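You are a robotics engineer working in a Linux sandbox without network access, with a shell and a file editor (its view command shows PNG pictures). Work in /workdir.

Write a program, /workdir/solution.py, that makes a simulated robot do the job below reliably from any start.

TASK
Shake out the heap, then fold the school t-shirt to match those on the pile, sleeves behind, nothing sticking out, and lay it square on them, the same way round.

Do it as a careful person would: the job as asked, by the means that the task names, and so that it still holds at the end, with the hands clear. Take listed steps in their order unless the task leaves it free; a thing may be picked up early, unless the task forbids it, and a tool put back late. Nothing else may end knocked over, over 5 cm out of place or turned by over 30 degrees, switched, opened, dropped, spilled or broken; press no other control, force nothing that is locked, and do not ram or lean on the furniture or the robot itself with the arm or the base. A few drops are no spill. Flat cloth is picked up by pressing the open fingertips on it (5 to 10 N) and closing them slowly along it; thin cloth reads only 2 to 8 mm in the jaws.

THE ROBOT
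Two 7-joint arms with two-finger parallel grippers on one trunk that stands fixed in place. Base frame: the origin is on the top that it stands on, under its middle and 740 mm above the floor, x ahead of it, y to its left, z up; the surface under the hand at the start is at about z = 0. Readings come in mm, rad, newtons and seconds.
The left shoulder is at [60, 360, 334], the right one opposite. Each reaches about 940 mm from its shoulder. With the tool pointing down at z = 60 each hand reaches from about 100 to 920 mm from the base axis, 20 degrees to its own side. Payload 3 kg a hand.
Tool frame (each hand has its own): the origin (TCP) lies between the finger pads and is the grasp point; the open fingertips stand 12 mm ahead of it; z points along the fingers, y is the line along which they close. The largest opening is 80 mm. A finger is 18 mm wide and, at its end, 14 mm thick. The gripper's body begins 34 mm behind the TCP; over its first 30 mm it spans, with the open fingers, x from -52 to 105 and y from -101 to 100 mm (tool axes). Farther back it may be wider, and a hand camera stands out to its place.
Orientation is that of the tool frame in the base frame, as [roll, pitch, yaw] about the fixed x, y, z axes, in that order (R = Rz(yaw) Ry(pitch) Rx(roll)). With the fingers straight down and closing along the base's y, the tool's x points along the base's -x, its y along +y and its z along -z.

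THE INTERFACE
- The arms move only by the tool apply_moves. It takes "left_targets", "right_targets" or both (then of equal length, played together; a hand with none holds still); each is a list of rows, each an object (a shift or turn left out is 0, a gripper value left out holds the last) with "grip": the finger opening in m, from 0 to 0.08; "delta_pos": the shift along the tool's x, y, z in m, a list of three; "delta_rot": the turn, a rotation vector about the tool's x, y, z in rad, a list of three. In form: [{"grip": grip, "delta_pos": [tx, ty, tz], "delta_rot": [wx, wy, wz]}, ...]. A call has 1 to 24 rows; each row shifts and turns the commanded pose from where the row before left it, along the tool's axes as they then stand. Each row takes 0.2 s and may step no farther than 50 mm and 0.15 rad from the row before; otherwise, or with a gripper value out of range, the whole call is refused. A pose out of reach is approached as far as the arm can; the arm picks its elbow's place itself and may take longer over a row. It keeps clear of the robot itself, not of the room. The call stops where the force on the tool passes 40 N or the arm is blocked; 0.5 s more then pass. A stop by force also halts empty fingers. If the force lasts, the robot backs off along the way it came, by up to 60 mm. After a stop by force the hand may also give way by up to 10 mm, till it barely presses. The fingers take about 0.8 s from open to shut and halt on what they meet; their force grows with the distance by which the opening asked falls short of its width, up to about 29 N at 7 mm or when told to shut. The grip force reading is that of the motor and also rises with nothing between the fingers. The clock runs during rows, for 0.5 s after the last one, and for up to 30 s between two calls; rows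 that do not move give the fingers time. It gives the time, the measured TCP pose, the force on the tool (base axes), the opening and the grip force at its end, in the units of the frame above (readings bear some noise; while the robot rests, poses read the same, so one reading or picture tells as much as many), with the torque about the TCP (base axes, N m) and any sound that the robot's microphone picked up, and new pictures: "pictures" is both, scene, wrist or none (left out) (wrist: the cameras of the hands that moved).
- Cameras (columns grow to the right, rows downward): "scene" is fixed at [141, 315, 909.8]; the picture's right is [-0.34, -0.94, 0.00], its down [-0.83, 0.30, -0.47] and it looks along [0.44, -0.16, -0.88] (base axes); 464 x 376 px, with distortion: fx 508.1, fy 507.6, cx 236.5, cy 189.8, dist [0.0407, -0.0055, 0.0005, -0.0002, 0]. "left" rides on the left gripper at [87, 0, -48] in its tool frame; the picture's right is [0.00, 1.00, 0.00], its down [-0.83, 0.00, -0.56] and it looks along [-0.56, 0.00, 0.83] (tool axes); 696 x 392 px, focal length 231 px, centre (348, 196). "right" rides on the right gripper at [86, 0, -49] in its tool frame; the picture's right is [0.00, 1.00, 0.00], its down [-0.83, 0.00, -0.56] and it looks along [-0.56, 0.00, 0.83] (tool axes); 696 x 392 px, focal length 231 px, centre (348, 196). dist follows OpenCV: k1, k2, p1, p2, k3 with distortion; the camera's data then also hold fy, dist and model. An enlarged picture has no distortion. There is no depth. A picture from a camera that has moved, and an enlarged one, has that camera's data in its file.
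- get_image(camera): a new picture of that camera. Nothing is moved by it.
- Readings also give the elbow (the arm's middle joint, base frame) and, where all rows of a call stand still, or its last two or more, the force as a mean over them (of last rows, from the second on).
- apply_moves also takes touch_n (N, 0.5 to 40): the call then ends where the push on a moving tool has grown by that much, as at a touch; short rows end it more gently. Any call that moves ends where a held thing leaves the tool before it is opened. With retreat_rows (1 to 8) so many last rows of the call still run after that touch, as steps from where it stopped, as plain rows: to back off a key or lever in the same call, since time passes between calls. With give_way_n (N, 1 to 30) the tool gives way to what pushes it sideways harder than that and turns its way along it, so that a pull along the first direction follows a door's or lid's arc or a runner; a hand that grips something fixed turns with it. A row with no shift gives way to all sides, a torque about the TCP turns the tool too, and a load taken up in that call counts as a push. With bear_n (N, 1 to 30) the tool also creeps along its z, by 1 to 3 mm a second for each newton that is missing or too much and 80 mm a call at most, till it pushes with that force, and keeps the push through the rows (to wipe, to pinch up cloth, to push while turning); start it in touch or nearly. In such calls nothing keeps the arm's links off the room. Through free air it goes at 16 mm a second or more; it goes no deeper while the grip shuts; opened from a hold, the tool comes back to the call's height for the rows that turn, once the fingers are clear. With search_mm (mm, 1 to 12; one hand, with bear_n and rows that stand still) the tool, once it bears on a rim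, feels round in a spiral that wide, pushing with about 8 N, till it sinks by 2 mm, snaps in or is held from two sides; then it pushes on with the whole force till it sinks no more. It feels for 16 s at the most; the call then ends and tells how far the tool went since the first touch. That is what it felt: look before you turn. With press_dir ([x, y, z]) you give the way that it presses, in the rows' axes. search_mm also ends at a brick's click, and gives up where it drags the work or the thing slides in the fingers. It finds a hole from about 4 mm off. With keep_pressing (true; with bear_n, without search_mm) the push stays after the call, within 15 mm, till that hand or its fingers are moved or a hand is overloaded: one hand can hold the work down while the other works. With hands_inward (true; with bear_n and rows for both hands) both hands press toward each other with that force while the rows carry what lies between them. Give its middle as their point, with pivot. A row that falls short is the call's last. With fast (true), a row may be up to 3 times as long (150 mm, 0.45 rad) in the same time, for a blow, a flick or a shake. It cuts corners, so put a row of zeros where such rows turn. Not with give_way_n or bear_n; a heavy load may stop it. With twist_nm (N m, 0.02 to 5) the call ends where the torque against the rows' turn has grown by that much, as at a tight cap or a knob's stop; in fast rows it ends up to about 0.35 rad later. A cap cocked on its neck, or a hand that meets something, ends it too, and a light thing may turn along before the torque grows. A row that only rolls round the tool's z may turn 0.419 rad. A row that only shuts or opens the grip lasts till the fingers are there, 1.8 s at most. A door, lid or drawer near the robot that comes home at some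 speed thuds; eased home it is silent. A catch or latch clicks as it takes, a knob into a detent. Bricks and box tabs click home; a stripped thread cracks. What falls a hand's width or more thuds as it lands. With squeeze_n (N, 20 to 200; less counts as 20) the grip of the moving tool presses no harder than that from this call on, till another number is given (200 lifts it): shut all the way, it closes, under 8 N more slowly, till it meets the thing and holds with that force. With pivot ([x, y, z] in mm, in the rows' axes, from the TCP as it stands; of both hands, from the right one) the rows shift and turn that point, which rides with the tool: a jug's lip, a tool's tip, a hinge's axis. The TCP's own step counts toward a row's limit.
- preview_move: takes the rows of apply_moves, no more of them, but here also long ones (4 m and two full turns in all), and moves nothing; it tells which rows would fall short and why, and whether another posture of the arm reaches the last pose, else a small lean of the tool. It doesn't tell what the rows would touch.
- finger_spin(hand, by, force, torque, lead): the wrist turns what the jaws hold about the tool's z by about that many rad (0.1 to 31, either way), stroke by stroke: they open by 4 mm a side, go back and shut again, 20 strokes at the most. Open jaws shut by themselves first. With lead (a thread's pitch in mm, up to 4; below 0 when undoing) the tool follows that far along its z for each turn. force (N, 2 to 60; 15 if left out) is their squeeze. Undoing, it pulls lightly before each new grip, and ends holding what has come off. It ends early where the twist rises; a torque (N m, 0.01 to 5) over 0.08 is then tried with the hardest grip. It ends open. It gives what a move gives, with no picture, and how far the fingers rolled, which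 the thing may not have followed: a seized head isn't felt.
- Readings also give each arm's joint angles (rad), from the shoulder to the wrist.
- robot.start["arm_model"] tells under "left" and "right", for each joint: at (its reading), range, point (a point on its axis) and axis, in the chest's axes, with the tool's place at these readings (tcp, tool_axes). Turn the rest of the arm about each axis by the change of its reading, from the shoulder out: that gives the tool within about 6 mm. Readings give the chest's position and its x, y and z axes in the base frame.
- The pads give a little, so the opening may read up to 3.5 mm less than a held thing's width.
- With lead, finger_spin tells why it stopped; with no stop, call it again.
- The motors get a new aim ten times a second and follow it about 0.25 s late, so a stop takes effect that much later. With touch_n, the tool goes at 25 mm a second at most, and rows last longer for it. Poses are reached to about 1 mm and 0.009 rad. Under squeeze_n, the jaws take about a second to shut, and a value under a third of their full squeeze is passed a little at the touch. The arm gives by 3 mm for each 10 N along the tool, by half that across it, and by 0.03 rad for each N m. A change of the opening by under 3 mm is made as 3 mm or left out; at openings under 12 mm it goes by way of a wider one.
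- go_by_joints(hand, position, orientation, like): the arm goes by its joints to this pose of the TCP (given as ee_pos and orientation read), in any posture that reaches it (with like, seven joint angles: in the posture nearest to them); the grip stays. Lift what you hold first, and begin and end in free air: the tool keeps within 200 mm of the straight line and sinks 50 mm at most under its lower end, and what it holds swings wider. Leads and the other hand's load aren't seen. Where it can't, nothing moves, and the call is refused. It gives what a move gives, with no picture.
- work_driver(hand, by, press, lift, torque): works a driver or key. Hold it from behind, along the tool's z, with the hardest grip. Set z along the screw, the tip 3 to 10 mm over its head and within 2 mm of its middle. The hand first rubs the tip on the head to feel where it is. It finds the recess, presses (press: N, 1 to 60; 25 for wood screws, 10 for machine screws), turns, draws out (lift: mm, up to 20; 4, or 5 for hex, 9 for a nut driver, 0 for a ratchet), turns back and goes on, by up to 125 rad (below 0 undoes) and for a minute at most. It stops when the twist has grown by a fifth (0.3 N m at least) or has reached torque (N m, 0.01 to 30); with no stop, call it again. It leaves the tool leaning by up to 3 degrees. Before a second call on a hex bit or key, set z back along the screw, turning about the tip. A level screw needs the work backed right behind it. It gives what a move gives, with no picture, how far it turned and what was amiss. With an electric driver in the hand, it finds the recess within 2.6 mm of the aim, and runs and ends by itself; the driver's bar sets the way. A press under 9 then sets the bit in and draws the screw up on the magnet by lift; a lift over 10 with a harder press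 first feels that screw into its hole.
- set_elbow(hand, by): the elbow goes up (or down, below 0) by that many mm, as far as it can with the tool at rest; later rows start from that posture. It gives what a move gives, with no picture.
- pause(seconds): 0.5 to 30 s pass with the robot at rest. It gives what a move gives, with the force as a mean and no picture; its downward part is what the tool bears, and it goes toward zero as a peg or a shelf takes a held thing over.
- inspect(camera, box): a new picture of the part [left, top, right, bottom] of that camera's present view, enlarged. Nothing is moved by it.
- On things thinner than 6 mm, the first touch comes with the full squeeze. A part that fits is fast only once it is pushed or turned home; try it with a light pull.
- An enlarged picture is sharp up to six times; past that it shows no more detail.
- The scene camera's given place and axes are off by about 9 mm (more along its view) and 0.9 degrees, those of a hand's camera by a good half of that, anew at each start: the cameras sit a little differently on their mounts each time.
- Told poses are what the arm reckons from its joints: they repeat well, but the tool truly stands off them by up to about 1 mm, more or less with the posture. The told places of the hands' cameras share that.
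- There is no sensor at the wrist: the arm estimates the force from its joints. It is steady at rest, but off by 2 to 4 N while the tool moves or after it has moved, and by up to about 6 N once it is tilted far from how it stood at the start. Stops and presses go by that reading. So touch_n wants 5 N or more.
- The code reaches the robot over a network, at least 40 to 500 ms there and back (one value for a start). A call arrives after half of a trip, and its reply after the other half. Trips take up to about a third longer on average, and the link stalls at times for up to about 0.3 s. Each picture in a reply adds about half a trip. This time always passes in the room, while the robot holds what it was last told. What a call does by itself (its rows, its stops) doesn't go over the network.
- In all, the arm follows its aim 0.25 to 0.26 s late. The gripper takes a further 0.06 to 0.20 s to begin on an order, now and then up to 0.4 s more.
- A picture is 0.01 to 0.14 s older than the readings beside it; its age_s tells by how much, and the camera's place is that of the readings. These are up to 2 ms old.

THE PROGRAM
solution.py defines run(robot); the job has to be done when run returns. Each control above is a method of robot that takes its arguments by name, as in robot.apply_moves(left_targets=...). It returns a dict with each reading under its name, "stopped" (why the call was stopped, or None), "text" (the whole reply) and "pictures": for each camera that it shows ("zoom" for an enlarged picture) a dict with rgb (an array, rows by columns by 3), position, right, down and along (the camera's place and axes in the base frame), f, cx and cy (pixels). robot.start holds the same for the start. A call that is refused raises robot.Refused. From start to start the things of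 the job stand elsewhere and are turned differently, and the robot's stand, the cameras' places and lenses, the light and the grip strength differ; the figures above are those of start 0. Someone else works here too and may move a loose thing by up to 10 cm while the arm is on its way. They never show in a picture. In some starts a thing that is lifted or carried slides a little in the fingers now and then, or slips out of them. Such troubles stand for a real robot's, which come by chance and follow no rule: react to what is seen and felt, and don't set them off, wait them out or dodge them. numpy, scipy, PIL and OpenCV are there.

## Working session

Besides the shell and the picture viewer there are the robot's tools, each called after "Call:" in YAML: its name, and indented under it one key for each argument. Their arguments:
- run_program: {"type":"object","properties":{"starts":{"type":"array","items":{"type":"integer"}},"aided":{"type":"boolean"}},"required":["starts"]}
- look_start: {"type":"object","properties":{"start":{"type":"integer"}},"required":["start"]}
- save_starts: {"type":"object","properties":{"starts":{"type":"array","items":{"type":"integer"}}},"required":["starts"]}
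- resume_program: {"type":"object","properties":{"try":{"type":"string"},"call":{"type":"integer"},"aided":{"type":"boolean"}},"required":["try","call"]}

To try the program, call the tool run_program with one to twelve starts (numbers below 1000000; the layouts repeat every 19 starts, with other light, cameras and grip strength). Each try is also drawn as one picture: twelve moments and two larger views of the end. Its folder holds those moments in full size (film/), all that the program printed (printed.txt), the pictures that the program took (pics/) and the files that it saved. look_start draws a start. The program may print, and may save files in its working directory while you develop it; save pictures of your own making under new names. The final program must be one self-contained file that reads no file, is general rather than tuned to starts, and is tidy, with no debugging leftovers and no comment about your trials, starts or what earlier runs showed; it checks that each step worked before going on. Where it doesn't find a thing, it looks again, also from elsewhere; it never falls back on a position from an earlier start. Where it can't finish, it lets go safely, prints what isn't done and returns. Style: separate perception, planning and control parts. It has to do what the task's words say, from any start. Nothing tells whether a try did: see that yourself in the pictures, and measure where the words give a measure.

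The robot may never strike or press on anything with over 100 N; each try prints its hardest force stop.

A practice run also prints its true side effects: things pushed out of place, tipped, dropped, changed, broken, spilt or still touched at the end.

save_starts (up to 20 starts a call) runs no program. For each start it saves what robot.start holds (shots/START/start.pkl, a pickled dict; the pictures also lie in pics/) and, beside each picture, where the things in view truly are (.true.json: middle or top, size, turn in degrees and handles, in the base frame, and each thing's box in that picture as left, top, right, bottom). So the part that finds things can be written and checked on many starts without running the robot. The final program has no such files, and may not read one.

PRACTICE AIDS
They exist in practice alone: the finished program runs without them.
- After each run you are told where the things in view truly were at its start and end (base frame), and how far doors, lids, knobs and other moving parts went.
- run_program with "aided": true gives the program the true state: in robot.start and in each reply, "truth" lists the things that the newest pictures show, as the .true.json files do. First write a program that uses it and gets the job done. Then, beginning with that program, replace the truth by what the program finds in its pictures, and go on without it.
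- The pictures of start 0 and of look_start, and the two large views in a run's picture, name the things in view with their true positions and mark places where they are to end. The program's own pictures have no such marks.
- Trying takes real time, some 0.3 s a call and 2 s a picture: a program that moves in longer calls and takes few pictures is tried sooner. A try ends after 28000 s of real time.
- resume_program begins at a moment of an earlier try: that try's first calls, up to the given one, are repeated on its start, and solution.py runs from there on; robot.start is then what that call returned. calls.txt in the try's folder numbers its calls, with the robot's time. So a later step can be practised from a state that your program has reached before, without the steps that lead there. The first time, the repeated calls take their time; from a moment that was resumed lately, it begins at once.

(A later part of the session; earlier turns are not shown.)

```bash
cd /workdir; cat src/c_read.py src/d_arm.py
```

```text
def farthest_pair(patch):
    ring = patch.ring[::2]
    spans = norm(ring[:, None] - ring)
    return ring[list(np.unravel_index(spans.argmax(), spans.shape))]


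def find_sleeves(patch):
    """The sleeve tips of a shirt that lies in a triangle, or None.

    Of the triangle's sides, only the one along the shoulders bulges outward.
    """
    ring = patch.ring
    tips = find_tips(patch)
    if len(tips) < 3 or not 55000 < patch.area < 108000:
        return None
    corners = max(itertools.combinations(tips, 3), key=lambda three: cv2.contourArea(ring[list(three)].astype(np.float32)))
    sides = []
    for first, last in zip(corners, np.roll(corners, -1)):
        stretch = np.roll(ring, -first, 0)[:(last - first) % len(ring)]
        bulge = -Frame(ring[first], heading(ring[last] - ring[first])).local(stretch)[:, 1].mean()
        sides.append((bulge, norm(ring[last] - ring[first]), ring[[first, last]]))
    bulge, length, ends = max(sides, key=lambda side: side[0])
    return ends if bulge > 25 and length > 370 and min(side[1] for side in sides) > 250 else None


HALF_NECK = np.array([(12, 0), (11, 20), (6, 35), (2, 45), (1, 54), (7, 62), (12, 70), (17, 80), (26, 100), (35, 120), (44, 140)], float)
NECKLINE = np.r_[HALF_NECK[:0:-1] * [1, -1], HALF_NECK]


def find_neck(patch):
    """A frame between the tips of the collar that points down the body, if collar and shoulders lie out; else None."""
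    def misfit(values):
        sloped = NECKLINE + 0.1 * np.tanh(values[3]) * np.maximum(np.abs(NECKLINE[:, 1:]) - 54, 0) * [1, 0]
        return np.r_[patch.depth(Frame(values[:2], values[2]).world(sloped)), values[3]]

    if patch.area < 75000:
        return None
    before, after = (np.roll(patch.ring, int(way * 58 / RING_STEP), 0)[::4] for way in (1, -1))
    guesses = np.c_[(before + after) / 2, heading(after - before) + np.pi / 2, np.zeros(len(before))]
    guesses = sorted(guesses, key=lambda guess: np.abs(misfit(guess)[2:-3]).mean())[:8]
    fit = min((optimize.least_squares(misfit, guess, loss="soft_l1", f_scale=2, x_scale=[1, 1, 0.01, 0.1], max_nfev=20)
               for guess in guesses), key=lambda fit: fit.cost)
    fine = np.abs(fit.fun[4:-5]).mean() < 3.7 and np.abs(fit.fun).max() < 14
    return Frame(fit.x[:2], wrap(fit.x[2])) if fine else None


def chest_face(patch, neck):
    """+1 if the print shows on the chest below this neck, else -1."""
    marks = neck.local(np.concatenate(patch.marks()))
    return 1 if (np.abs(marks - [140, 0]).max(-1) < 85).sum() * patch.plan.step ** 2 > 80 else -1


FLAT_WIDTH, FULL_LENGTH = 314.0, 428.0
HALF_SHIRT = np.array([(0, 0), (0, 157), (-255, 157), (-262, 195), (-325, 215), (-385, 160), (-428, 62), (-418, 0)], float)
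FLAT_SHIRT = np.concatenate([np.linspace(a, b, 50) * [1, side] for side in (1, -1) for a, b in zip(HALF_SHIRT, HALF_SHIRT[1:])])


@dataclass
class Shirt:
    """A shirt seen from its hem: the frame lies in the middle of the hem and points away from the collar.

    Without a patch it is a shirt as it would lie flat there, to plan ahead with.
    """
    patch: Patch
    hem: Frame
    width: float

    def __post_init__(self):
        self.outline = self.hem.local(self.patch.ring) if self.patch else FLAT_SHIRT
        self.length = -self.outline[:, 0].min()

    def reach(self, side, back):
        """How far the cloth reaches to one side (+1 is left), at these distances from the hem."""
        near = np.abs(self.outline[:, 0] + np.asarray(back, float)[..., None]) < 4
        return np.where(near, side * self.outline[:, 1], 0).max(-1)

    def corner(self, side):
        """The point of the outline that is nearest to a corner of the hem."""
        return self.outline[norm(self.outline - [0, side * self.width / 2]).argmin()]

    def sleeve(self, side):
        """The outer tip of a sleeve."""
        upper = self.outline[self.outline[:, 0] < -0.62 * self.length]
        return upper[(upper @ [-0.45, side]).argmax()] if len(upper) else self.corner(side)

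    def edge(self, side):
        """How far the cloth reaches to one side, from near the hem to near the shoulder."""
        return self.reach(side, np.linspace(35, self.length - 70, 10))

    def end(self, across):
        """Where the cloth ends toward the collar, so far to the left of the axis."""
        return self.outline[np.abs(self.outline[:, 1] - across) < 4, 0].min(initial=0.0)

    def neck(self):
        """How far to the left of the frame's axis the collar lies."""
        slopes = [self.outline[(self.outline @ [-1, 0.12 * side]).argmax(), 1] for side in (1, -1)]
        return np.mean(slopes) if 90 < slopes[0] - slopes[1] < 150 else 0.0

    def face(self):
        """+1 if the front is up, -1 if it is down, 0 if the view doesn't tell."""
        disc, letters = (len(points) * self.patch.plan.step ** 2 for points in self.patch.marks())
        if letters > 250:
            return 1
        return -1 if disc > 400 or self.length > FLAT_LENGTH else 0

    def shows_shoulders(self):
        return self.length > FLAT_LENGTH and all(self.end(self.neck() + 130 * side) < 70 - self.length for side in SIDES)

    def is_flat(self, leniency):
        """Whether it lies at its full size, with both corners of the hem and both sleeves out."""
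        short = [416 - self.length, 298 - self.width, abs(self.neck()) - 16]
        for side in SIDES:
            short += [norm(self.corner(side) - [0, side * self.width / 2]) - 25, 168 - side * self.sleeve(side)[1]]
        return self.shows_shoulders() and max(short) < leniency


FLAT_LENGTH = 375.0


def fit_hem(patch, frame, width):
    """Fit the hem and the side seams next to it, from a first guess; gives the misfit and the shirt."""
    shape = np.array([(0, y) for y in np.linspace(-0.38, 0.38, 9)]
                     + [(-back, y) for back in np.linspace(40, 190, 6) for y in (-0.5, 0.5)])

    def misfit(values):
        return patch.depth(Frame(values[:2], values[2]).world(shape * [1, values[3]]))

    fit = optimize.least_squares(misfit, [*frame.origin, frame.angle, width], loss="soft_l1", f_scale=3,
                                 x_scale=[1, 1, 0.005, 1], max_nfev=30)
    return np.abs(fit.fun).mean(), Shirt(patch, Frame(fit.x[:2], wrap(fit.x[2])), fit.x[3])


def find_shirt(patch):
    """The shirt, if its hem lies out at full width, else None. In doubt the hem is the edge far from the robot."""
    fits = []
    for right, left in itertools.permutations(patch.ring[find_tips(patch)], 2):
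        frame = Frame((right + left) / 2, heading(left - right) - np.pi / 2)
        if 250 < norm(left - right) < 360 and frame.local(patch.centre)[0] < -110:
            fits.append(fit_hem(patch, frame, norm(left - right)))
    fits = [(misfit, shirt) for misfit, shirt in fits if misfit < 5 and 275 < shirt.width < 345]
    fits = [(misfit + abs(shirt.width - FLAT_WIDTH) / 10 - np.cos(shirt.hem.angle), shirt) for misfit, shirt in fits]
    return min(fits, key=lambda fit: fit[0])[1] if fits else None


def realign(patch, shirt, open_sides):
    """The shirt after a fold that may have shifted it.

    While a side is open, the axis runs from the hem's middle to the collar's; then between the two folded edges.
    """
    hem = shirt.hem
    for _ in range(2):
        view = Shirt(patch, hem, shirt.width)
        backs = np.linspace(35, 220 if open_sides else view.length - 60, 12)
        axis = np.mean([side * (view.reach(side, backs) - shirt.width / 2) for side in open_sides or SIDES], 0)
        slope, middle = stats.siegelslopes(axis, -backs)
        end = view.outline[(view.outline[:, 0] > -60) & (np.abs(view.outline[:, 1] - middle) < 60), 0]
        hem = Frame(hem.world([np.median(end) if len(end) else 0.0, middle]), hem.angle + np.arctan(slope))
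    view = Shirt(patch, hem, shirt.width)
    return Shirt(patch, Frame(hem.origin, hem.angle - view.neck() / view.length), shirt.width) if open_sides else view


COLLAR_TO_DISC = 122.0      # from the tips of the collar to the middle of the print's disc


@dataclass
class Packet:
    """A folded shirt that lies front up."""
    patch: Patch
    box: Box        # its body, heading toward the collar
    excess: float   # how far anything sticks out of that
    disc: np.ndarray

    def upper_length(self):
        """From the fold to the tips of the collar."""
        return self.box.size[0] / 2 + self.disc[0] + COLLAR_TO_DISC

    def faults(self, size):
        """What keeps it from matching folded shirts of this size."""
        checks = {"length": abs(self.box.size[0] - size[0]) < 19, "width": abs(self.box.size[1] - size[1]) < 20,
                  "something sticks out": self.excess < 13, "print off centre": abs(self.disc[1]) < 18,
                  "not square": self.patch.area > 0.88 * self.box.size.prod()}
        return [fault for fault, fine in checks.items() if not fine]


def find_packet(patch):
    box = printed_box(patch)
    if box is None or box.size.max() > 300:
        return None
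    frame = box.frame
    for _ in range(2):
        ring = frame.local(patch.ring)
        beside = [ring[(np.abs(ring[:, 0]) < 0.36 * box.size[0]) & (side * ring[:, 1] > 0)] for side in (1, -1)]
        slope = np.mean([np.polyfit(*edge.T, 1)[0] for edge in beside])
        frame = Frame(frame.origin, frame.angle + np.arctan(slope))
    ring = frame.local(patch.ring)
    high, low = ([sign * np.percentile(sign * ring[(np.abs(ring[:, 1 - k]) < 0.38 * box.size[1 - k]) & (sign * ring[:, k] > 0), k], 75)
                  for k in (0, 1)] for sign in (1, -1))
    body = Box.between(frame, low, high)
    return Packet(patch, body, body.distance(patch.ring).max(), body.frame.local(patch.marks()[0].mean(0)))


# ------------------------------------------------------------------ planning
# A hand's pose is [x, y, z, yaw, lean, sway]. At yaw 0 the fingers close along y and the camera is on
# the near side; a lean above 0 tips the fingers toward the arm's own foot, a sway above 0 to its left.

TOUCH = 15.0        # height of the tool point with the fingertips on flat cloth
HOVER = 75.0        # how far above its grip a hand waits
CRUISE = 170.0      # height from which an empty hand passes over the cloth and the pile
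CLEAR = 370.0       # and over whatever stands beside the table
# Room is left for furniture at the table's rim and for things on it: how far they reach over the rim, and how high.
SURROUNDS = ((22.0, 170.0), (-45.0, 340.0))
TRUNK_RADIUS, FOOT_RADIUS = 40.0, 95.0
HAND_BALLS = np.array([[0, 0, -12, 25], [0, 0, -78, 48], [0, 62, -72, 42], [0, -62, -72, 42],
                       [72, 0, -66, 38], [0, 0, -140, 50]], float)
# Along a forearm, which bows out to its left: the share of the way to the elbow, the bow and the radius.
FOREARM_BALLS = np.array([[0, 0, 62], [0, 62, 66], [0.25, 62, 66], [0.25, 10, 52], [0.5, 35, 72], [0.75, 0, 70], [1, 0, 85]])
HAND_CORNERS = np.array([[x, y, -36] for x in (-32, 32) for y in (-101, -50, 50, 101)]
                        + [[105, 25, -34], [105, -25, -34], [-52, 0, -34]], float)
FINGERTIPS = np.array([[9, 33, 12], [-9, 33, 12], [9, -33, 12], [-9, -33, 12]], float)
BOARD_RIM = 28.0    # the board under the pile shows by this much


def pose(point, z, yaw, lean=0.0):
    return np.array([point[0], point[1], z, yaw, lean, 0.0], float)


def shifted(key, shift=(0.0, 0.0), up=0.0, turn=0.0):
    return key + np.r_[shift, up, turn, 0, 0]


def at_height(key, z):
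    return shifted(key, up=z - key[2])


def fill_in(keys, parts=3):
    """A list of poses with more poses between its neighbours."""
    keys = np.asarray(keys)
    steps = np.arange(parts)[:, None] / parts
    between = keys[..., :-1, None, :] * (1 - steps) + keys[..., 1:, None, :] * steps
    return np.concatenate([between.reshape(*keys.shape[:-2], -1, 6), keys[..., -1:, :]], -2)


class Arm:
    """An arm held in the upright plane through its tool point."""

    def __init__(self, start, hand):
        model = start["arm_model"][hand]
        axes, chest = np.array(start["chest axes"]), np.array(start["chest position"])
        point, axis = np.array(model["point"]) @ axes + chest, np.array(model["axis"]) @ axes
        upper, fore = point[3] - point[1], point[4] - point[3]
        to_tool = np.array(model["tcp"]) @ axes + chest - point[4]
        self.shoulder = point[0]
        self.upper, self.fore = norm(upper), norm(fore)
        self.cranks = np.arccos([abs(upper @ axis[2]) / self.upper, abs(fore @ axis[4]) / self.fore])
        self.length = abs(to_tool @ axis[6])
        self.offset = np.sqrt(to_tool @ to_tool - self.length ** 2)
        self.sense = np.sign(axis[0, 2])
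        self.low, self.high = np.array(model["range"]).T

    def azimuth(self, points):
        return heading(np.asarray(points)[..., :2] - self.shoulder[:2])

    def radius(self, points):
        return norm(np.asarray(points)[..., :2] - self.shoulder[:2])

    def at(self, azimuth, radius, z, lean=0.0):
        return pose(self.shoulder[:2] + radius * unit(azimuth), z, azimuth, lean)

    def tipped(self, key, toward):
        """The pose with the fingers tipped toward a level vector, by its length in rad."""
        ahead, left = Frame(np.zeros(2), self.azimuth(key)).local(toward)
        return key + [0, 0, 0, 0, -ahead, left]

    def wrist(self, poses, extra=0.0):
        """The wrist's azimuth, and how far it stands out from the shoulder and above it, with an extra lean."""
        lean, sway = poses[..., 4] + extra, poses[..., 5]
        length = self.length * np.cos(sway)
        ahead, left = self.radius(poses) + length * np.sin(lean), -self.length * np.sin(sway)
        return (self.azimuth(poses) + np.arctan2(left, ahead), np.hypot(ahead, left) - self.offset * np.cos(lean),
                poses[..., 2] - self.shoulder[2] + length * np.cos(lean) + self.offset * np.sin(lean))

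    def eased(self, poses):
        """The poses, leaned just as much more as the arm needs to reach them with ease."""
        poses = np.array(poses, float)
        extra = np.arange(70) // 2 * 0.03 * (-1) ** np.arange(70)
        _, out, up = self.wrist(poses[..., None, :], extra)
        span = np.hypot(out, up)
        easy = (span > np.interp(poses[..., 2:3], [25, 100], [216, 232])) & (span < 695) & (out > 150)
        poses[..., 4] += extra[easy.argmax(-1)]
        return poses

    def rotation(self, poses):
        azimuth, flat = self.azimuth(poses).reshape(-1, 1), poses.reshape(-1, 6)
        turns = Rotation.from_euler("ZYX", np.c_[azimuth, flat[:, 4:]]) * Rotation.from_euler("z", flat[:, 3:4] - azimuth)
        return (turns.as_matrix() * [-1, 1, -1]).reshape(*poses.shape[:-1], 3, 3)

    def pose_of(self, position, rotation):
        azimuth = self.azimuth(position)
        upright = Rotation.from_euler("z", -azimuth) * Rotation.from_matrix(rotation * [-1, 1, -1])
        lean, sway, yaw = upright.as_euler("YXZ")
        return np.r_[position, wrap(azimuth + yaw), lean, sway]

    def joints(self, poses):
        azimuth, out, up = self.wrist(poses)
        span, a, b = np.hypot(out, up), self.upper, self.fore
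        at_shoulder = np.arccos(np.clip((a * a + span ** 2 - b * b) / (2 * a * span), -1, 1))
        at_elbow = np.arccos(np.clip((a * a + b * b - span ** 2) / (2 * a * b), -1, 1))
        lift = np.arctan2(out, up) - at_shoulder - self.cranks[0]
        bend = self.cranks.sum() + np.pi - at_elbow
        roll = wrap(self.sense * (azimuth - poses[..., 3]), (self.low[6] + self.high[6]) / 2)
        zero = np.zeros_like(lift)
        return np.stack([self.sense * azimuth, lift, zero, bend, zero, np.pi - lift - bend + poses[..., 4], roll], -1)

    def reach_slack(self, poses):
        """How far the poses are from the limits of the arm, roughly in mm."""
        joints = self.joints(poses)
        span = np.hypot(*self.wrist(poses)[1:])
        turning = np.minimum(joints - self.low, self.high - joints)[..., [0, 1, 5, 6]].min(-1)
        return np.minimum(np.minimum(3 * (span - 210), 3 * (705 - span)), 150 * (turning - 0.08))

    def on_hand(self, poses, points):
        return poses[..., None, :3] + np.einsum("...ij,kj->...ki", self.rotation(poses), points)

    def balls(self, poses):
        """Balls that cover the hand (first) and the arm: centres and radii."""
        azimuth, *reach = self.wrist(poses)
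        radial = unit(azimuth)

        def in_plane(out, up):
            return self.shoulder + np.concatenate([out[..., None] * radial, up[..., None]], -1)

        slope = self.joints(poses)[..., 1] + self.cranks[0]
        elbow = in_plane(self.upper * np.sin(slope), self.upper * np.cos(slope))
        wrist = in_plane(*reach)
        flange = poses[..., :3] - self.length * self.rotation(poses)[..., 2]
        aside = np.cross([0, 0, 1], in_plane(np.ones_like(slope), 0 * slope) - self.shoulder)
        forearm = [wrist + share * (elbow - wrist) + bow * aside for share, bow, _ in FOREARM_BALLS]
        links = [flange, *forearm, (2 * elbow + self.shoulder) / 3, (elbow + 2 * self.shoulder) / 3]
        centres = np.concatenate([self.on_hand(poses, HAND_BALLS[:, :3]), np.stack(links, -2)], -2)
        return centres, np.r_[HAND_BALLS[:, 3], 48, FOREARM_BALLS[:, 2], 72, 72]


@dataclass
class Room:
    """What the arms and the cloth have to keep clear of."""
    arms: dict
    table: Box = None
    pile: Box = None

    def feet(self):
        return [arm.shoulder[:2] for arm in self.arms.values()]

    def free(self, points):
        """How far points of the table are from its rim and from all that stands on it."""
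        gaps = [-self.table.distance(points) - 15, self.pile.distance(points) - BOARD_RIM, norm(points) - TRUNK_RADIUS]
        return np.min(gaps + [norm(points - foot) - FOOT_RADIUS for foot in self.feet()], 0)

    def slack(self, hand, poses):
        """How much room one arm has to spare in these poses, the other arm aside."""
        arm = self.arms[hand]
        centres, radii = arm.balls(poses)
        gaps = [arm.reach_slack(poses), (norm(centres[..., :2]) - radii).min(-1) - TRUNK_RADIUS]
        for other in self.arms.values():
            count = len(HAND_BALLS) if other is arm else len(radii)
            away = centres[..., :count, :] - other.shoulder
            away[..., 2] = np.maximum(away[..., 2], 0)
            gaps.append((norm(away) - radii[:count]).min(-1) - FOOT_RADIUS)
        corners = arm.on_hand(poses, HAND_CORNERS)
        gaps.append(2 * (corners[..., 2].min(-1) - 20))
        if self.table is not None:
            inside = -self.table.distance(centres[..., :2])
            for over, height in SURROUNDS:
                away = np.stack([inside - over, centres[..., 2] - height])
                gaps.append((np.hypot(*np.maximum(away, 0)) + np.minimum(away.max(0), 0) - radii).min(-1))
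        if self.pile is not None:
            gaps.append(np.maximum(self.pile.distance(corners[..., :2]) - 12, 2 * (corners[..., 2] - PILE_TOP - 4)).min(-1))
            tips = arm.on_hand(poses, FINGERTIPS)
            gaps.append(np.maximum(self.pile.distance(tips[..., :2]) - BOARD_RIM, tips[..., 2] + 20 - PILE_TOP).min(-1))
        return np.min(gaps, 0)

    def gap(self, left, right, give=0.0):
        """The room between the two arms in these poses.

        All but the hands may overlap by the give, as the robot then swings its elbows aside.
        """
        (a, radii), (b, _) = self.arms["left"].balls(left), self.arms["right"].balls(right)
        links = np.arange(len(radii)) > len(HAND_BALLS)
        radii = radii + np.where(links, 10, 4)
        give = give * (links[:, None] | links)
        gaps = norm(a[..., :, None, :] - b[..., None, :, :]) - radii[:, None] - radii
        return np.maximum(gaps, (gaps + give) / (1 + give / 25)).min((-1, -2))

    def path_slack(self, hand, paths):
        """The least slack along each path, given by its key poses; also the paths filled in."""
        arm = self.arms[hand]
        dense = arm.eased(fill_in(paths))
        slack = self.slack(hand, dense).min(-1)
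        jumps = np.abs(np.diff(arm.joints(dense)[..., [0, 6]], axis=-2)).max((-1, -2)) > np.pi
        uneven = (np.abs(arm.rotation(dense)[..., 2, 1]) > 0.05) | (np.abs(dense[..., 4]) > 0.3)
        tipped = (uneven & (dense[..., 2] < TOUCH + 4)).any(-1)
        return np.where(jumps | tipped, np.minimum(slack, -50), slack), dense

    def parked(self, hand):
        arm = self.arms[hand]
        return arm.at(0.7 * np.sign(arm.shoulder[1]), 380, 420)

    def choose(self, options, enough=25.0, give=18.0, keep=7):
        """From each working hand's (cost, key poses) options, the best that can be done together.

        Gives (merit, {hand: key poses}), or None. A hand without options stays parked.
        """
        count = len(next(iter(options.values()))[0][1])
        short = {}
        for hand in HANDS:
            costs, paths = map(np.array, zip(*options.get(hand, [(0.0, [self.parked(hand)] * count)])))
            slack, dense = self.path_slack(hand, paths)
            costs = costs + 60 * np.abs(dense[..., 4] * (dense[..., 2] < 24)).max(-1)
            best = [k for k in np.argsort(costs - np.minimum(slack, enough))[:40] if slack[k] > 0][:keep]
            if not best:
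                return None
            short[hand] = costs[best], slack[best], dense[best], paths[best]
        (cost_l, slack_l, dense_l, _), (cost_r, slack_r, dense_r, _) = short["left"], short["right"]
        slack = np.minimum(self.gap(dense_l[:, None], dense_r[None], give).min(-1), np.minimum.outer(slack_l, slack_r))
        merit = np.where(slack > 0, np.minimum(slack, enough) - np.add.outer(cost_l, cost_r), -np.inf)
        if not np.isfinite(merit.max()):
            return None
        picks = dict(zip(HANDS, np.unravel_index(merit.argmax(), merit.shape)))
        return merit.max(), {hand: short[hand][3][picks[hand]] for hand in options}

    def swing(self, hand, start, goal, height, count=7):
        """Key poses of an empty hand: up to a height, round its own foot, and down to the goal."""
        arm = self.arms[hand]
        ends = np.array([start, goal])
        if norm(start[:2] - goal[:2]) > 20:
            ends[:, 2] = np.maximum(ends[:, 2], height)
        polar = np.c_[arm.azimuth(ends), arm.radius(ends), ends[:, 2], ends[:, 4], arm.joints(ends)[:, 6]]
        steps = np.linspace(polar[0], polar[1], count)
        keys = np.array([arm.at(*step[:4]) for step in steps])
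        keys[:, 3] -= arm.sense * steps[:, 4]
        lowered = [np.linspace(key, at_height(key, end[2]), 3)[1:] for key, end in ((keys[0], start), (keys[-1], goal))]
        return np.concatenate([lowered[0][::-1], keys, lowered[1]])

    def routes(self, start, goal, spare):
        """Ways for both empty hands from start to goal, with their slack, the simplest first."""
        park = {hand: self.parked(hand) for hand in HANDS}
        stops = [[]]
        for one, other in (HANDS, HANDS[::-1]):
            stops.append([{one: goal[one], other: start[other]}])
        for one, other in (HANDS, HANDS[::-1]):
            stops.append([{one: start[one], other: park[other]}, {one: goal[one], other: park[other]}])
        for first, last in itertools.product(HANDS, HANDS):
            stops.append([{**start, first: park[first]}, park, {**goal, last: park[last]}])
        for between, height in itertools.product(stops, (CRUISE, CLEAR)):
            stations = [start, *between, goal]
            paths = {hand: np.concatenate([self.swing(hand, a[hand], b[hand], height) for a, b in zip(stations, stations[1:])])
                     for hand in HANDS}
            eased = {hand: self.arms[hand].eased(paths[hand]) for hand in HANDS}
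            slacks = np.array([self.gap(eased["left"], eased["right"])] + [self.slack(h, eased[h]) for h in HANDS])
            yield (slacks.min(1) - np.minimum(slacks[:, [0, -1]].min(1) - 4, [spare, 8, 8])).min(), paths

    def route(self, start, goal, wary):
        tried = []
        for slack, paths in self.routes(start, goal, 80 if wary else 25):
            if slack > 0:
                return paths
            tried.append((slack, paths))
        slack, paths = max(tried, key=lambda pair: pair[0])
        if slack < -25:
            raise Trouble("no clear way for the arms")
        return paths
```

```bash
cd /workdir; cat src/e_plan.py src/f_fold.py
```

```text
# An action gives each working hand its key poses: over the cloth, down on it, shut on it,
# the way that it carries the cloth, and last its two poses after letting go.

HANG_ONE = 570.0                        # height at which the shirt hangs free from one point
DROP_ENDS, DROP_SLEEVES, DROP_HEM, DROP_SHOULDERS = 385.0, 325.0, 425.0, 385.0     # how far it hangs down from two points
SWEET_SPOT = np.array([400.0, 0.0])     # where both hands work most easily
SIDES = (1, -1)                         # left and right


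@dataclass
class Grip:
    """Where the fingers are to meet, and the heading in which the outer one scoops."""
    point: np.ndarray
    inward: float
    leeway: float = 0.8
    opening: float = 40.0
    height: float = TOUCH

    def starts(self):
        """The ways to take it, as (cost, first three key poses)."""
        offsets = np.linspace(-self.leeway, self.leeway, 2 * int(np.ceil(self.leeway / 0.27)) + 1)
        for offset, flip in itertools.product(offsets, (0, np.pi)):
            closing = self.inward + offset
            yaw, open_at = closing - np.pi / 2 + flip, self.point - unit(closing) * self.opening / 2
            yield 14 * abs(offset), [pose(open_at, self.height + HOVER, yaw), pose(open_at, self.height, yaw), pose(self.point, self.height, yaw)]


def opening_for(keys):
    return 2 * norm(keys[2, :2] - keys[1, :2])


def edge_grip(point, direction, depth=26.0, **more):
    return Grip(point + depth * unit(direction), direction, **more)


def side_grip(frame, point, side, **more):
    """A grip straight in from the left or right edge of cloth that lies along a frame."""
    return edge_grip(frame.world(point), frame.angle - side * np.pi / 2, **more)


def risen(key):
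    return shifted(key, up=HOVER)


def best_plan(plans):
    return max(filter(None, plans), key=lambda plan: plan[0], default=None)


def first_plan(plans):
    return next(filter(None, plans), None)


def places(room, footprint, angles, pinches=(), count=60):
    """Frames in which a footprint lies free and given (hand, point)s are in easy reach, best first."""
    ticks = np.arange(-300, 301, 15)
    shifts = np.stack(np.meshgrid(ticks, ticks), -1).reshape(-1, 2)
    found = []
    for cost, angle in angles:
        turned = Frame(np.zeros(2), angle)
        origins = SWEET_SPOT + shifts - turned.world(np.mean(footprint, 0))
        spare = room.free(origins[:, None] + turned.world(footprint)).min(-1)
        for hand, point in pinches:
            points = origins + turned.world(point)
            spare = np.min([spare, room.arms[hand].radius(points) - 275, room.free(points) - 45,
                            -room.table.distance(points) - 75], 0)
        merit = np.minimum(spare, 25) - cost - 0.03 * norm(shifts)
        found += [(merit[k], Frame(origins[k], angle)) for k in np.argsort(-merit)[:150]]
    frames = []
    for _, frame in sorted(found, key=lambda pair: -pair[0]):
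        if all(norm(frame.origin - f.origin) + 200 * abs(frame.angle - f.angle) > 22 for f in frames):
            frames.append(frame)
            yield frame
            if len(frames) == count:
                return


def around(angle, most=0.6):
    return [(25 * abs(offset), angle + offset) for offset in np.arange(-most, most + 0.01, 0.15)]


def plan_trail(room, grip, toward):
    """Lift the shirt by one point, so that it hangs out, and trail it down toward the left (+1) or right."""
    footprint = [(x, y) for x in (0, -130, -260, -390, -500) for y in (-85, 85)]
    plans = []
    for hand in HANDS:
        if not 275 < room.arms[hand].radius(grip.point) < 780:
            continue
        first, last = HANDS[::toward]
        pinches = [(first, (0, 0)), (last, (-470, 80)), (last, (-470, -80))]
        for frame in places(room, footprint, around(toward * np.pi / 2), pinches, count=8):
            start, end = frame.world([-HANG_ONE + 20, 0]), frame.origin
            options = []
            for cost, keys in grip.starts():
                lifted = pose(grip.point, 480, keys[0][3]) if grip.height > PILE_TOP else pose((2 * grip.point + SWEET_SPOT) / 3, 300, keys[0][3])
                for yaw in wrap(frame.angle + np.arange(4) * np.pi / 2, keys[0][3]):
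                    way = [lifted, pose((start + SWEET_SPOT) / 2, HANG_ONE, yaw), pose(start, HANG_ONE - 20, yaw), pose(end, 28, yaw)]
                    options.append((cost + 2 * abs(yaw - keys[0][3]), keys + way + [risen(way[-1])]))
            plans.append(room.choose({hand: options}))
            if plans[-1]:
                break
    return best_plan(plans)


def stroked(key, toward, by):
    """Key poses in which the opened fingers stroke on over a turned-up edge, to lay it down, and rise."""
    swept = shifted(key, by * unit(heading(toward)), 12)
    return [swept, risen(swept)]


def lay_keys(frame, across, yaw, drop, inset=0.0):
    """One hand's way from where the shirt hangs free to where it is laid; the lower end is dragged a little."""
    keys = [pose(frame.world([x, across]), z, yaw) for x, z in ((-drop - 20, drop + 35), (-drop + 60, drop - 45), (-130, 145))]
    down, closing = pose(frame.world([0, across - np.sign(across) * inset]), 24, yaw), unit(yaw + np.pi / 2)
    return keys + [down] + stroked(down, closing * np.sign(closing @ (down[:2] - frame.world([-150, 0]))), 20)


def plan_hang(room, grips, frame, width, drop, inset=0.0):
    """Lift the shirt by two points, the first ending on the frame's left, and lay it in that frame."""
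    span, middle = grips[0].point - grips[1].point, (grips[0].point + grips[1].point) / 2
    hang = frame.world([-0.7 * drop, 0])
    plans = []
    for hands in (HANDS, HANDS[::-1]):
        natural = -np.pi / 2 + np.pi * (hands != HANDS)
        first, last = wrap(heading(span) + natural), wrap(frame.angle + np.pi / 2 + natural)
        if max(abs(first), abs(last)) > 2.1:
            continue
        turn, options = last - first, {}
        for hand, grip, side in zip(hands, grips, SIDES):
            options[hand] = []
            for cost, keys in grip.starts():
                carried = keys[0][3] + turn
                for extra in [0.0] + [wrap(frame.angle + flip - carried) for flip in (0, np.pi)]:
                    way = [pose(middle + (hang - middle) * t + side * unit(heading(span) + turn * t) * norm(span) / 2,
                                z, keys[0][3] + (turn + extra) * t)
                           for t, z in ((0, 110), (0.3, 270), (0.65, 400), (1, drop + 60))]
                    way += lay_keys(frame, side * width / 2, carried + extra, drop, inset)
                    options[hand].append((cost + 3 * abs(extra), keys + way))
        plan = room.choose(options)
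        plans.append(plan and (plan[0] - 4 * abs(turn), plan[1]))
    return best_plan(plans)


def plan_spread(room, pairs, angle, drop):
    """Hang the shirt from one of these pairs of grips and lay it out along a heading; gives the action and its frame."""
    away = np.cos(angle) > 0
    footprint = [(x, side * y) for x, y in ((20, 235 if away else 185), (-150, 170), (-0.9 * drop, 165)) for side in SIDES]
    pinches = [(hand, (x, side * np.cos(angle) * y)) for x, y in ((-275, 140), (0, 225))[:1 + away] for hand, side in zip(HANDS, SIDES)]
    width = max(norm(pairs[0][0].point - pairs[0][1].point), 440)
    for frame in places(room, footprint, around(angle), pinches, count=14):
        plan = best_plan(plan_hang(room, pair, frame, width, drop, inset=0 if away else 50) for pair in pairs)
        if plan:
            return *plan, frame, drop
    return None


def plan_lay(room, holding, frame, width, drop):
    """The way down for a shirt that hangs from both hands, as near to the frame as they can."""
    across = frame.local([holding[hand][:2] for hand in HANDS])[:, 1]
    sides = np.sign(across - across.mean())
    for back, inset, narrower in sorted(itertools.product((0, 15, 30, 60, 100), (0, 20, 40, 70), (0, 50, 150)), key=lambda c: 2 * c[0] + c[1] + c[2]):
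        nearer = Frame(frame.world([-back, 0]), frame.angle)
        plan = room.choose({hand: [(0.0, [holding[hand]] + lay_keys(nearer, side * (width - narrower) / 2, holding[hand][3], drop, inset))]
                            for hand, side in zip(HANDS, sides)})
        if plan:
            return plan[1]
    raise Trouble("no room to lay the shirt down")


def plan_set_down(room, poses, holding):
    """Ways to lower what hangs from the hands, if possible over the free middle of the table."""
    held = np.mean([poses[hand] for hand in holding], 0)
    for share in (1.0, 0.7, 0.4) if held[2] > CRUISE else ():
        moved = {hand: shifted(here, share * (SWEET_SPOT + [0, 60] - held[:2])) for hand, here in poses.items()}
        plan = room.choose({hand: [(0.0, [poses[hand], key, at_height(key, 45 if hand in holding else key[2])])] for hand, key in moved.items()})
        if plan:
            return plan[1]
    floors = {hand: 45 + PILE_TOP * (room.pile.distance(poses[hand][:2]) < 110) for hand in holding}
    return {hand: [at_height(poses[hand], min(poses[hand][2], floors[hand]))] for hand in holding}


def plan_look(room, point, height, hands):
    """A pose from which one hand's camera looks down on a point; the first of the hands that is near enough."""
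    for hand in sorted(hands, key=lambda hand: max(room.arms[hand].radius(point), 640)):
        arm = room.arms[hand]
        for radius in np.arange(max(arm.radius(point) + 40, 300), 280, -20):
            key = arm.at(arm.azimuth(point), radius, height, 0.45)
            if arm.reach_slack(key) > 35 and room.choose({hand: [(0.0, [key, key])]}):
                return hand, key
    raise Trouble("no pose to look from")


def plan_sightings(room, hand, point):
    """Poses from which a hand's camera sees a point from different sides and heights."""
    arm = room.arms[hand]
    keys = [shifted(arm.at(arm.azimuth(point) + aside, arm.radius(point) + out, z, lean), turn=turn)
            for aside, out, z, turn, lean in ((0.0, 90, 250, 0.0, 0.5), (0.45, 110, 390, -1.5, 0.0), (0.0, 60, 440, 0.0, 0.45),
                                              (-0.45, 110, 400, 1.4, 0.0), (0.0, 170, 420, 2.4, -0.2))]
    return [key for key in keys if room.choose({hand: [(0.0, [key, key])]})]


# The shirt is folded face down, hem away from the robot: first each side onto the back, then the collar end
# onto the hem, which turns the front up. That packet is hung from its open end and laid on the pile.

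HEM_GRIP = 20.0         # how far from the hem the shirt is taken at its corners
SHOULDER_GRIP = 150.0   # how far from its middle the shirt is taken at its shoulders
HANDS_APART = 134.0     # how near the hands may come, side by side
BEND = 14.0             # the length of cloth that the last fold takes up
FOLLOW = 18.0           # how far the lower half slides after the upper one in that fold
BITE = 36.0             # how much of each layer the fingers need to lift the packet


def plan_hang_near(room, grips, frame, drop):
    """Hang the shirt from two grips and lay it in a frame, or as near to that as the hands can."""
    for ahead, left in ((0, 0), (-10, 0), (10, 0), (-10, 20), (-10, -20), (-25, 0)):
        near = Frame(frame.world([ahead, left]), frame.angle)
        plan = plan_hang(room, grips, near, norm(grips[0].point - grips[1].point), drop)
        if plan:
            return plan[0] - abs(ahead), plan[1], near
    return None


def plan_by_hem(room, shirt, face, place):
    """Hang the shirt from the corners of its hem and lay it out, face down if its face is known."""
    grips = [edge_grip(shirt.hem.world(shirt.corner(side)), shirt.hem.angle + np.pi + side * np.pi / 4, depth=30, leeway=np.pi / 4)
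             for side in SIDES[::-face or int(np.sign(np.cos(shirt.hem.angle)))]]
    return plan_hang_near(room, grips, Frame(place.world([-HEM_GRIP, 0]), place.angle), DROP_HEM)


def plan_by_shoulders(room, neck, face, place):
    """Hang the shirt from its shoulders and lay it out face down."""
    back = 0.45 * SHOULDER_GRIP - 19
    grips = [edge_grip(neck.world([back, side * SHOULDER_GRIP]), neck.angle - side * 0.4, depth=24, leeway=1.08) for side in SIDES[::face]]
    return plan_hang_near(room, grips, Frame(place.world([back + 22 - FULL_LENGTH, 0]), place.angle + np.pi), DROP_SHOULDERS)


def arc(key, end, rise, sweep, roundness=1.0):
    """Key poses that carry an edge over a fold, set it down at the end point and stroke on over it."""
    t, span = np.linspace(0, 1, 9)[1:], end - key[:3]
    shares = roundness * (1 - np.cos(np.pi * t)) / 2 + (1 - roundness) * t
    keys = [shifted(key, span[:2] * share, span[2] * share + rise * up) for share, up in zip(shares, np.sin(np.pi * t))]
    return keys + stroked(keys[-1], span, sweep)


def plan_side_fold(room, shirt, side, line):
    """Fold one side onto the back, so far from the shirt's axis, by a point near the hem and by the sleeve.

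    A hand whose fingers close along the edge may lean inward, to keep clear of what lies beside the shirt.
    """
    hem, corner, sleeve = shirt.hem, shirt.corner(side), shirt.sleeve(side)
    back = HEM_GRIP - min(corner[0], 0)
    sleeve = [sleeve[0] + 8, side * shirt.reach(side, -sleeve[0] - 8)]
    choices = [[(0.0, side_grip(hem, (-back, side * max(shirt.reach(side, back + 6), abs(corner[1]))), side, depth=24, leeway=0.5, opening=36))],
               [(0.2 * (depth - 26), side_grip(hem, sleeve, side, depth=depth, leeway=np.pi / 2, opening=40))
                for depth in np.arange(26, max(abs(sleeve[1]) - 170, 27), 18)]]
    outward, plans = side * hem.axes[1], []
    for hands in (HANDS, HANDS[::-1]):
        options = {hand: [] for hand in hands}
        for hand, grips, sweep in zip(hands, choices, (25.0, 0.0)):
            for extra, grip in grips:
                back, out = hem.local(grip.point)
                end = np.r_[hem.world([back, 2 * side * line - out]), 25]
                for cost, keys in grip.starts():
                    keys += arc(keys[2], end, 0.4 * norm(end[:2] - grip.point), sweep)
                    options[hand].append((cost / 2 + extra, keys))
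                    if abs(unit(keys[0][3]) @ outward) > 0.9:
                        ahead = unit(keys[0][3]) * np.sign(unit(keys[0][3]) @ outward)
                        options[hand].append((cost / 2 + extra - 9, [room.arms[hand].tipped(key, 0.2 * ahead) for key in keys]))
        plans.append(room.choose(options, 15))
    return best_plan(plans)


def side_by_side(left, right):
    """Two places across a strip, moved apart as far as the hands need."""
    return np.array([left, right]) + np.array(SIDES) * max(HANDS_APART - left + right, 0) / 2


def plan_half_fold(room, strip, size):
    """Turn the collar end of the strip over onto the hem end, so that the packet gets this size.

    Where it would lie too near the table's rim to be picked up, the hands first drag the strip toward them.
    Their wrists lean apart, and away from the foot of an arm that stands near the shoulders.
    """
    hem = strip.hem
    fold = size[0] + BEND / 2 - strip.length
    across = side_by_side(*(side * min(strip.reach(side, strip.length - 55) - 16, 80.0) for side in SIDES))
    backs = [max(strip.end(y), 4 - strip.length) + 28 for y in across]
    aside = np.sign(hem.world([backs[0], 0])[1]) * hem.axes[1]
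    packets = ((drag, Box(Frame(hem.world([fold + FOLLOW - drag + (size[0] - BEND) / 2, 0]), hem.angle), size)) for drag in range(-12, 100, 12))
    needed = next((drag for drag, packet in packets if plan_lift(room, packet, size[0], strip.length)), None)
    for spare, lean in itertools.product((12, 0, -12) if needed is not None else (), (0, 0.12, 0.24)):
        drag = max(needed + spare, 0)
        options = {hand: [] for hand in HANDS}
        for (hand, arm), side, back, y in zip(room.arms.items(), SIDES, backs, across):
            start, end = hem.world([[back - drag, y], [2 * fold - back - drag + FOLLOW, y]])
            for cost, keys in Grip(hem.world([back, y]), hem.angle, leeway=0.27, opening=42, height=TOUCH + 3).starts():
                keys.append(pose(start, 30, keys[2][3]))
                leaning = [arm.tipped(key, lean * aside) for key in keys]
                for sweep, tip in ((52, 0.0), (52, 0.25), (40, 0.25), (25, 0.25)):
                    way = arc(keys[3], np.r_[end, 36], 0.42 * norm(end - start), sweep, 0.6)
                    way = [arm.tipped(key, [tip * share, -0.15 * side] @ hem.axes) for key, share in zip(way, np.clip(np.linspace(-0.4, 1.4, 10), 0, 1))]
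                    options[hand].append((cost + drag / 10 - sweep / 2 + 8 * tip + 15 - spare / 2, leaning + way))
        plan = room.choose(options, 15, give=30)
        if plan:
            return plan
    return None


def plan_lift(room, packet, top, length):
    """Take all layers of a packet at its open end and hang it over the pile; gives also how far it hangs down.

    Its upper half is so long, of a strip of this length.
    """
    frame, pile, half = packet.frame, room.pile.frame, packet.size[0] / 2
    drop = np.clip(min(top - 10, length - BEND - top), 2 * half - 38, 2 * half) - BITE
    hold, turn, options = drop - half, wrap(pile.angle - frame.angle), {}
    for hand, y in zip(HANDS, side_by_side(*(side * (packet.size[1] / 2 - 22) for side in SIDES))):
        options[hand] = []
        for cost, keys in Grip(frame.world([hold, y]), frame.angle + np.pi, leeway=0, opening=half + 4 - hold, height=TOUCH + 6).starts():
            keys += [pose(frame.world([hold - back, y]), z, keys[2][3]) for back, z in ((15, 70), (60, 150), (110, PILE_TOP + drop + 45))]
            last = pose(pile.world([20, y]), PILE_TOP + drop + 45, keys[2][3] + turn)
            options[hand] += [(cost + 10 * back, keys + [room.arms[hand].tipped(last, -back * pile.axes[0])]) for back in (0, 0.3, 0.6)]
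    plan = room.choose(options, 15, give=40)
    return plan and (*plan, drop)


def folding_place(room, size):
    """The frame for the hem of the flat shirt that leaves the hands most room for all folds."""
    def shirt_at(hem):
        return Shirt(None, hem, FLAT_WIDTH)

    planners = [lambda hem: plan_side_fold(room, shirt_at(hem), -1, size[1] / 2),
                lambda hem: plan_side_fold(room, shirt_at(hem), 1, size[1] / 2),
                lambda hem: plan_by_shoulders(room, Frame(hem.world([40 - FULL_LENGTH, 0]), hem.angle), -1, hem),
                lambda hem: plan_half_fold(room, shirt_at(hem), size)]
    pinches = [("left", (0, 135)), ("right", (0, -135)), ("left", (-400, 78)), ("right", (-400, -78))]
    rated = []
    for hem in places(room, FLAT_SHIRT[::25], around(0.0, 0.3), pinches, count=50):
        merits = [plan[0] for plan in itertools.takewhile(bool, (planner(hem) for planner in planners))]
        if len(merits) == len(planners):
            rated.append((min(merits) + 0.1 * sum(merits) - 10 * abs(hem.angle) + min(room.free(hem.world(FLAT_SHIRT)).min(), 20) / 2, hem))
        if len(rated) == 10:
            break
    if not rated:
        raise Trouble("no room on the table to lay the shirt out")
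    return best_plan(rated)[1]


def plan_lay_on_pile(room, holding, length, drop):
    """Ways to set the hanging packet's fold on the near end of the pile and lay it down from there, best first.

    Near the fold the hands tip their fingers toward it and toward each other, to make room for the arms.
    """
    pile, half, plans = room.pile.frame, length / 2, []
    across = pile.local([holding[hand][:2] for hand in HANDS])[:, 1]
    for short, give in itertools.product((10, 22, 36), (15, 40, 70)):
        heel = short - half
        way = [(heel, drop + 38, 1.0), (heel, drop + 10, 1.0), (heel + 0.2 * drop, 0.88 * drop + 16, 1.0),
               (0.6 * drop - half, 0.63 * drop + 30, 0.7), (0.87 * drop - half, 0.34 * drop + 34, 0.3), (drop - half, 38, 0.0)]
        options = {hand: [] for hand in HANDS}
        for (hand, y), back, inward_by in itertools.product(zip(HANDS, across), (0.0, 0.3, 0.6, 0.85), (0.0, 0.2, 0.4, 0.6)):
            keys = [room.arms[hand].tipped(pose(pile.world([x, y]), PILE_TOP + z, holding[hand][3]),
                                           [-back * share, -np.sign(y) * inward_by * max(share, 0.5)] @ pile.axes) for x, z, share in way]
            options[hand].append((short / 3 + give / 25 + 3 * back + 12 * inward_by, [holding[hand]] + keys + stroked(keys[-1], pile.axes[0], 42)))
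        plans.append(room.choose(options, 9, give, keep=16))
    return [{hand: keys[1:] for hand, keys in ways.items()} for _, ways in sorted(filter(None, plans), key=lambda plan: -plan[0])]
```

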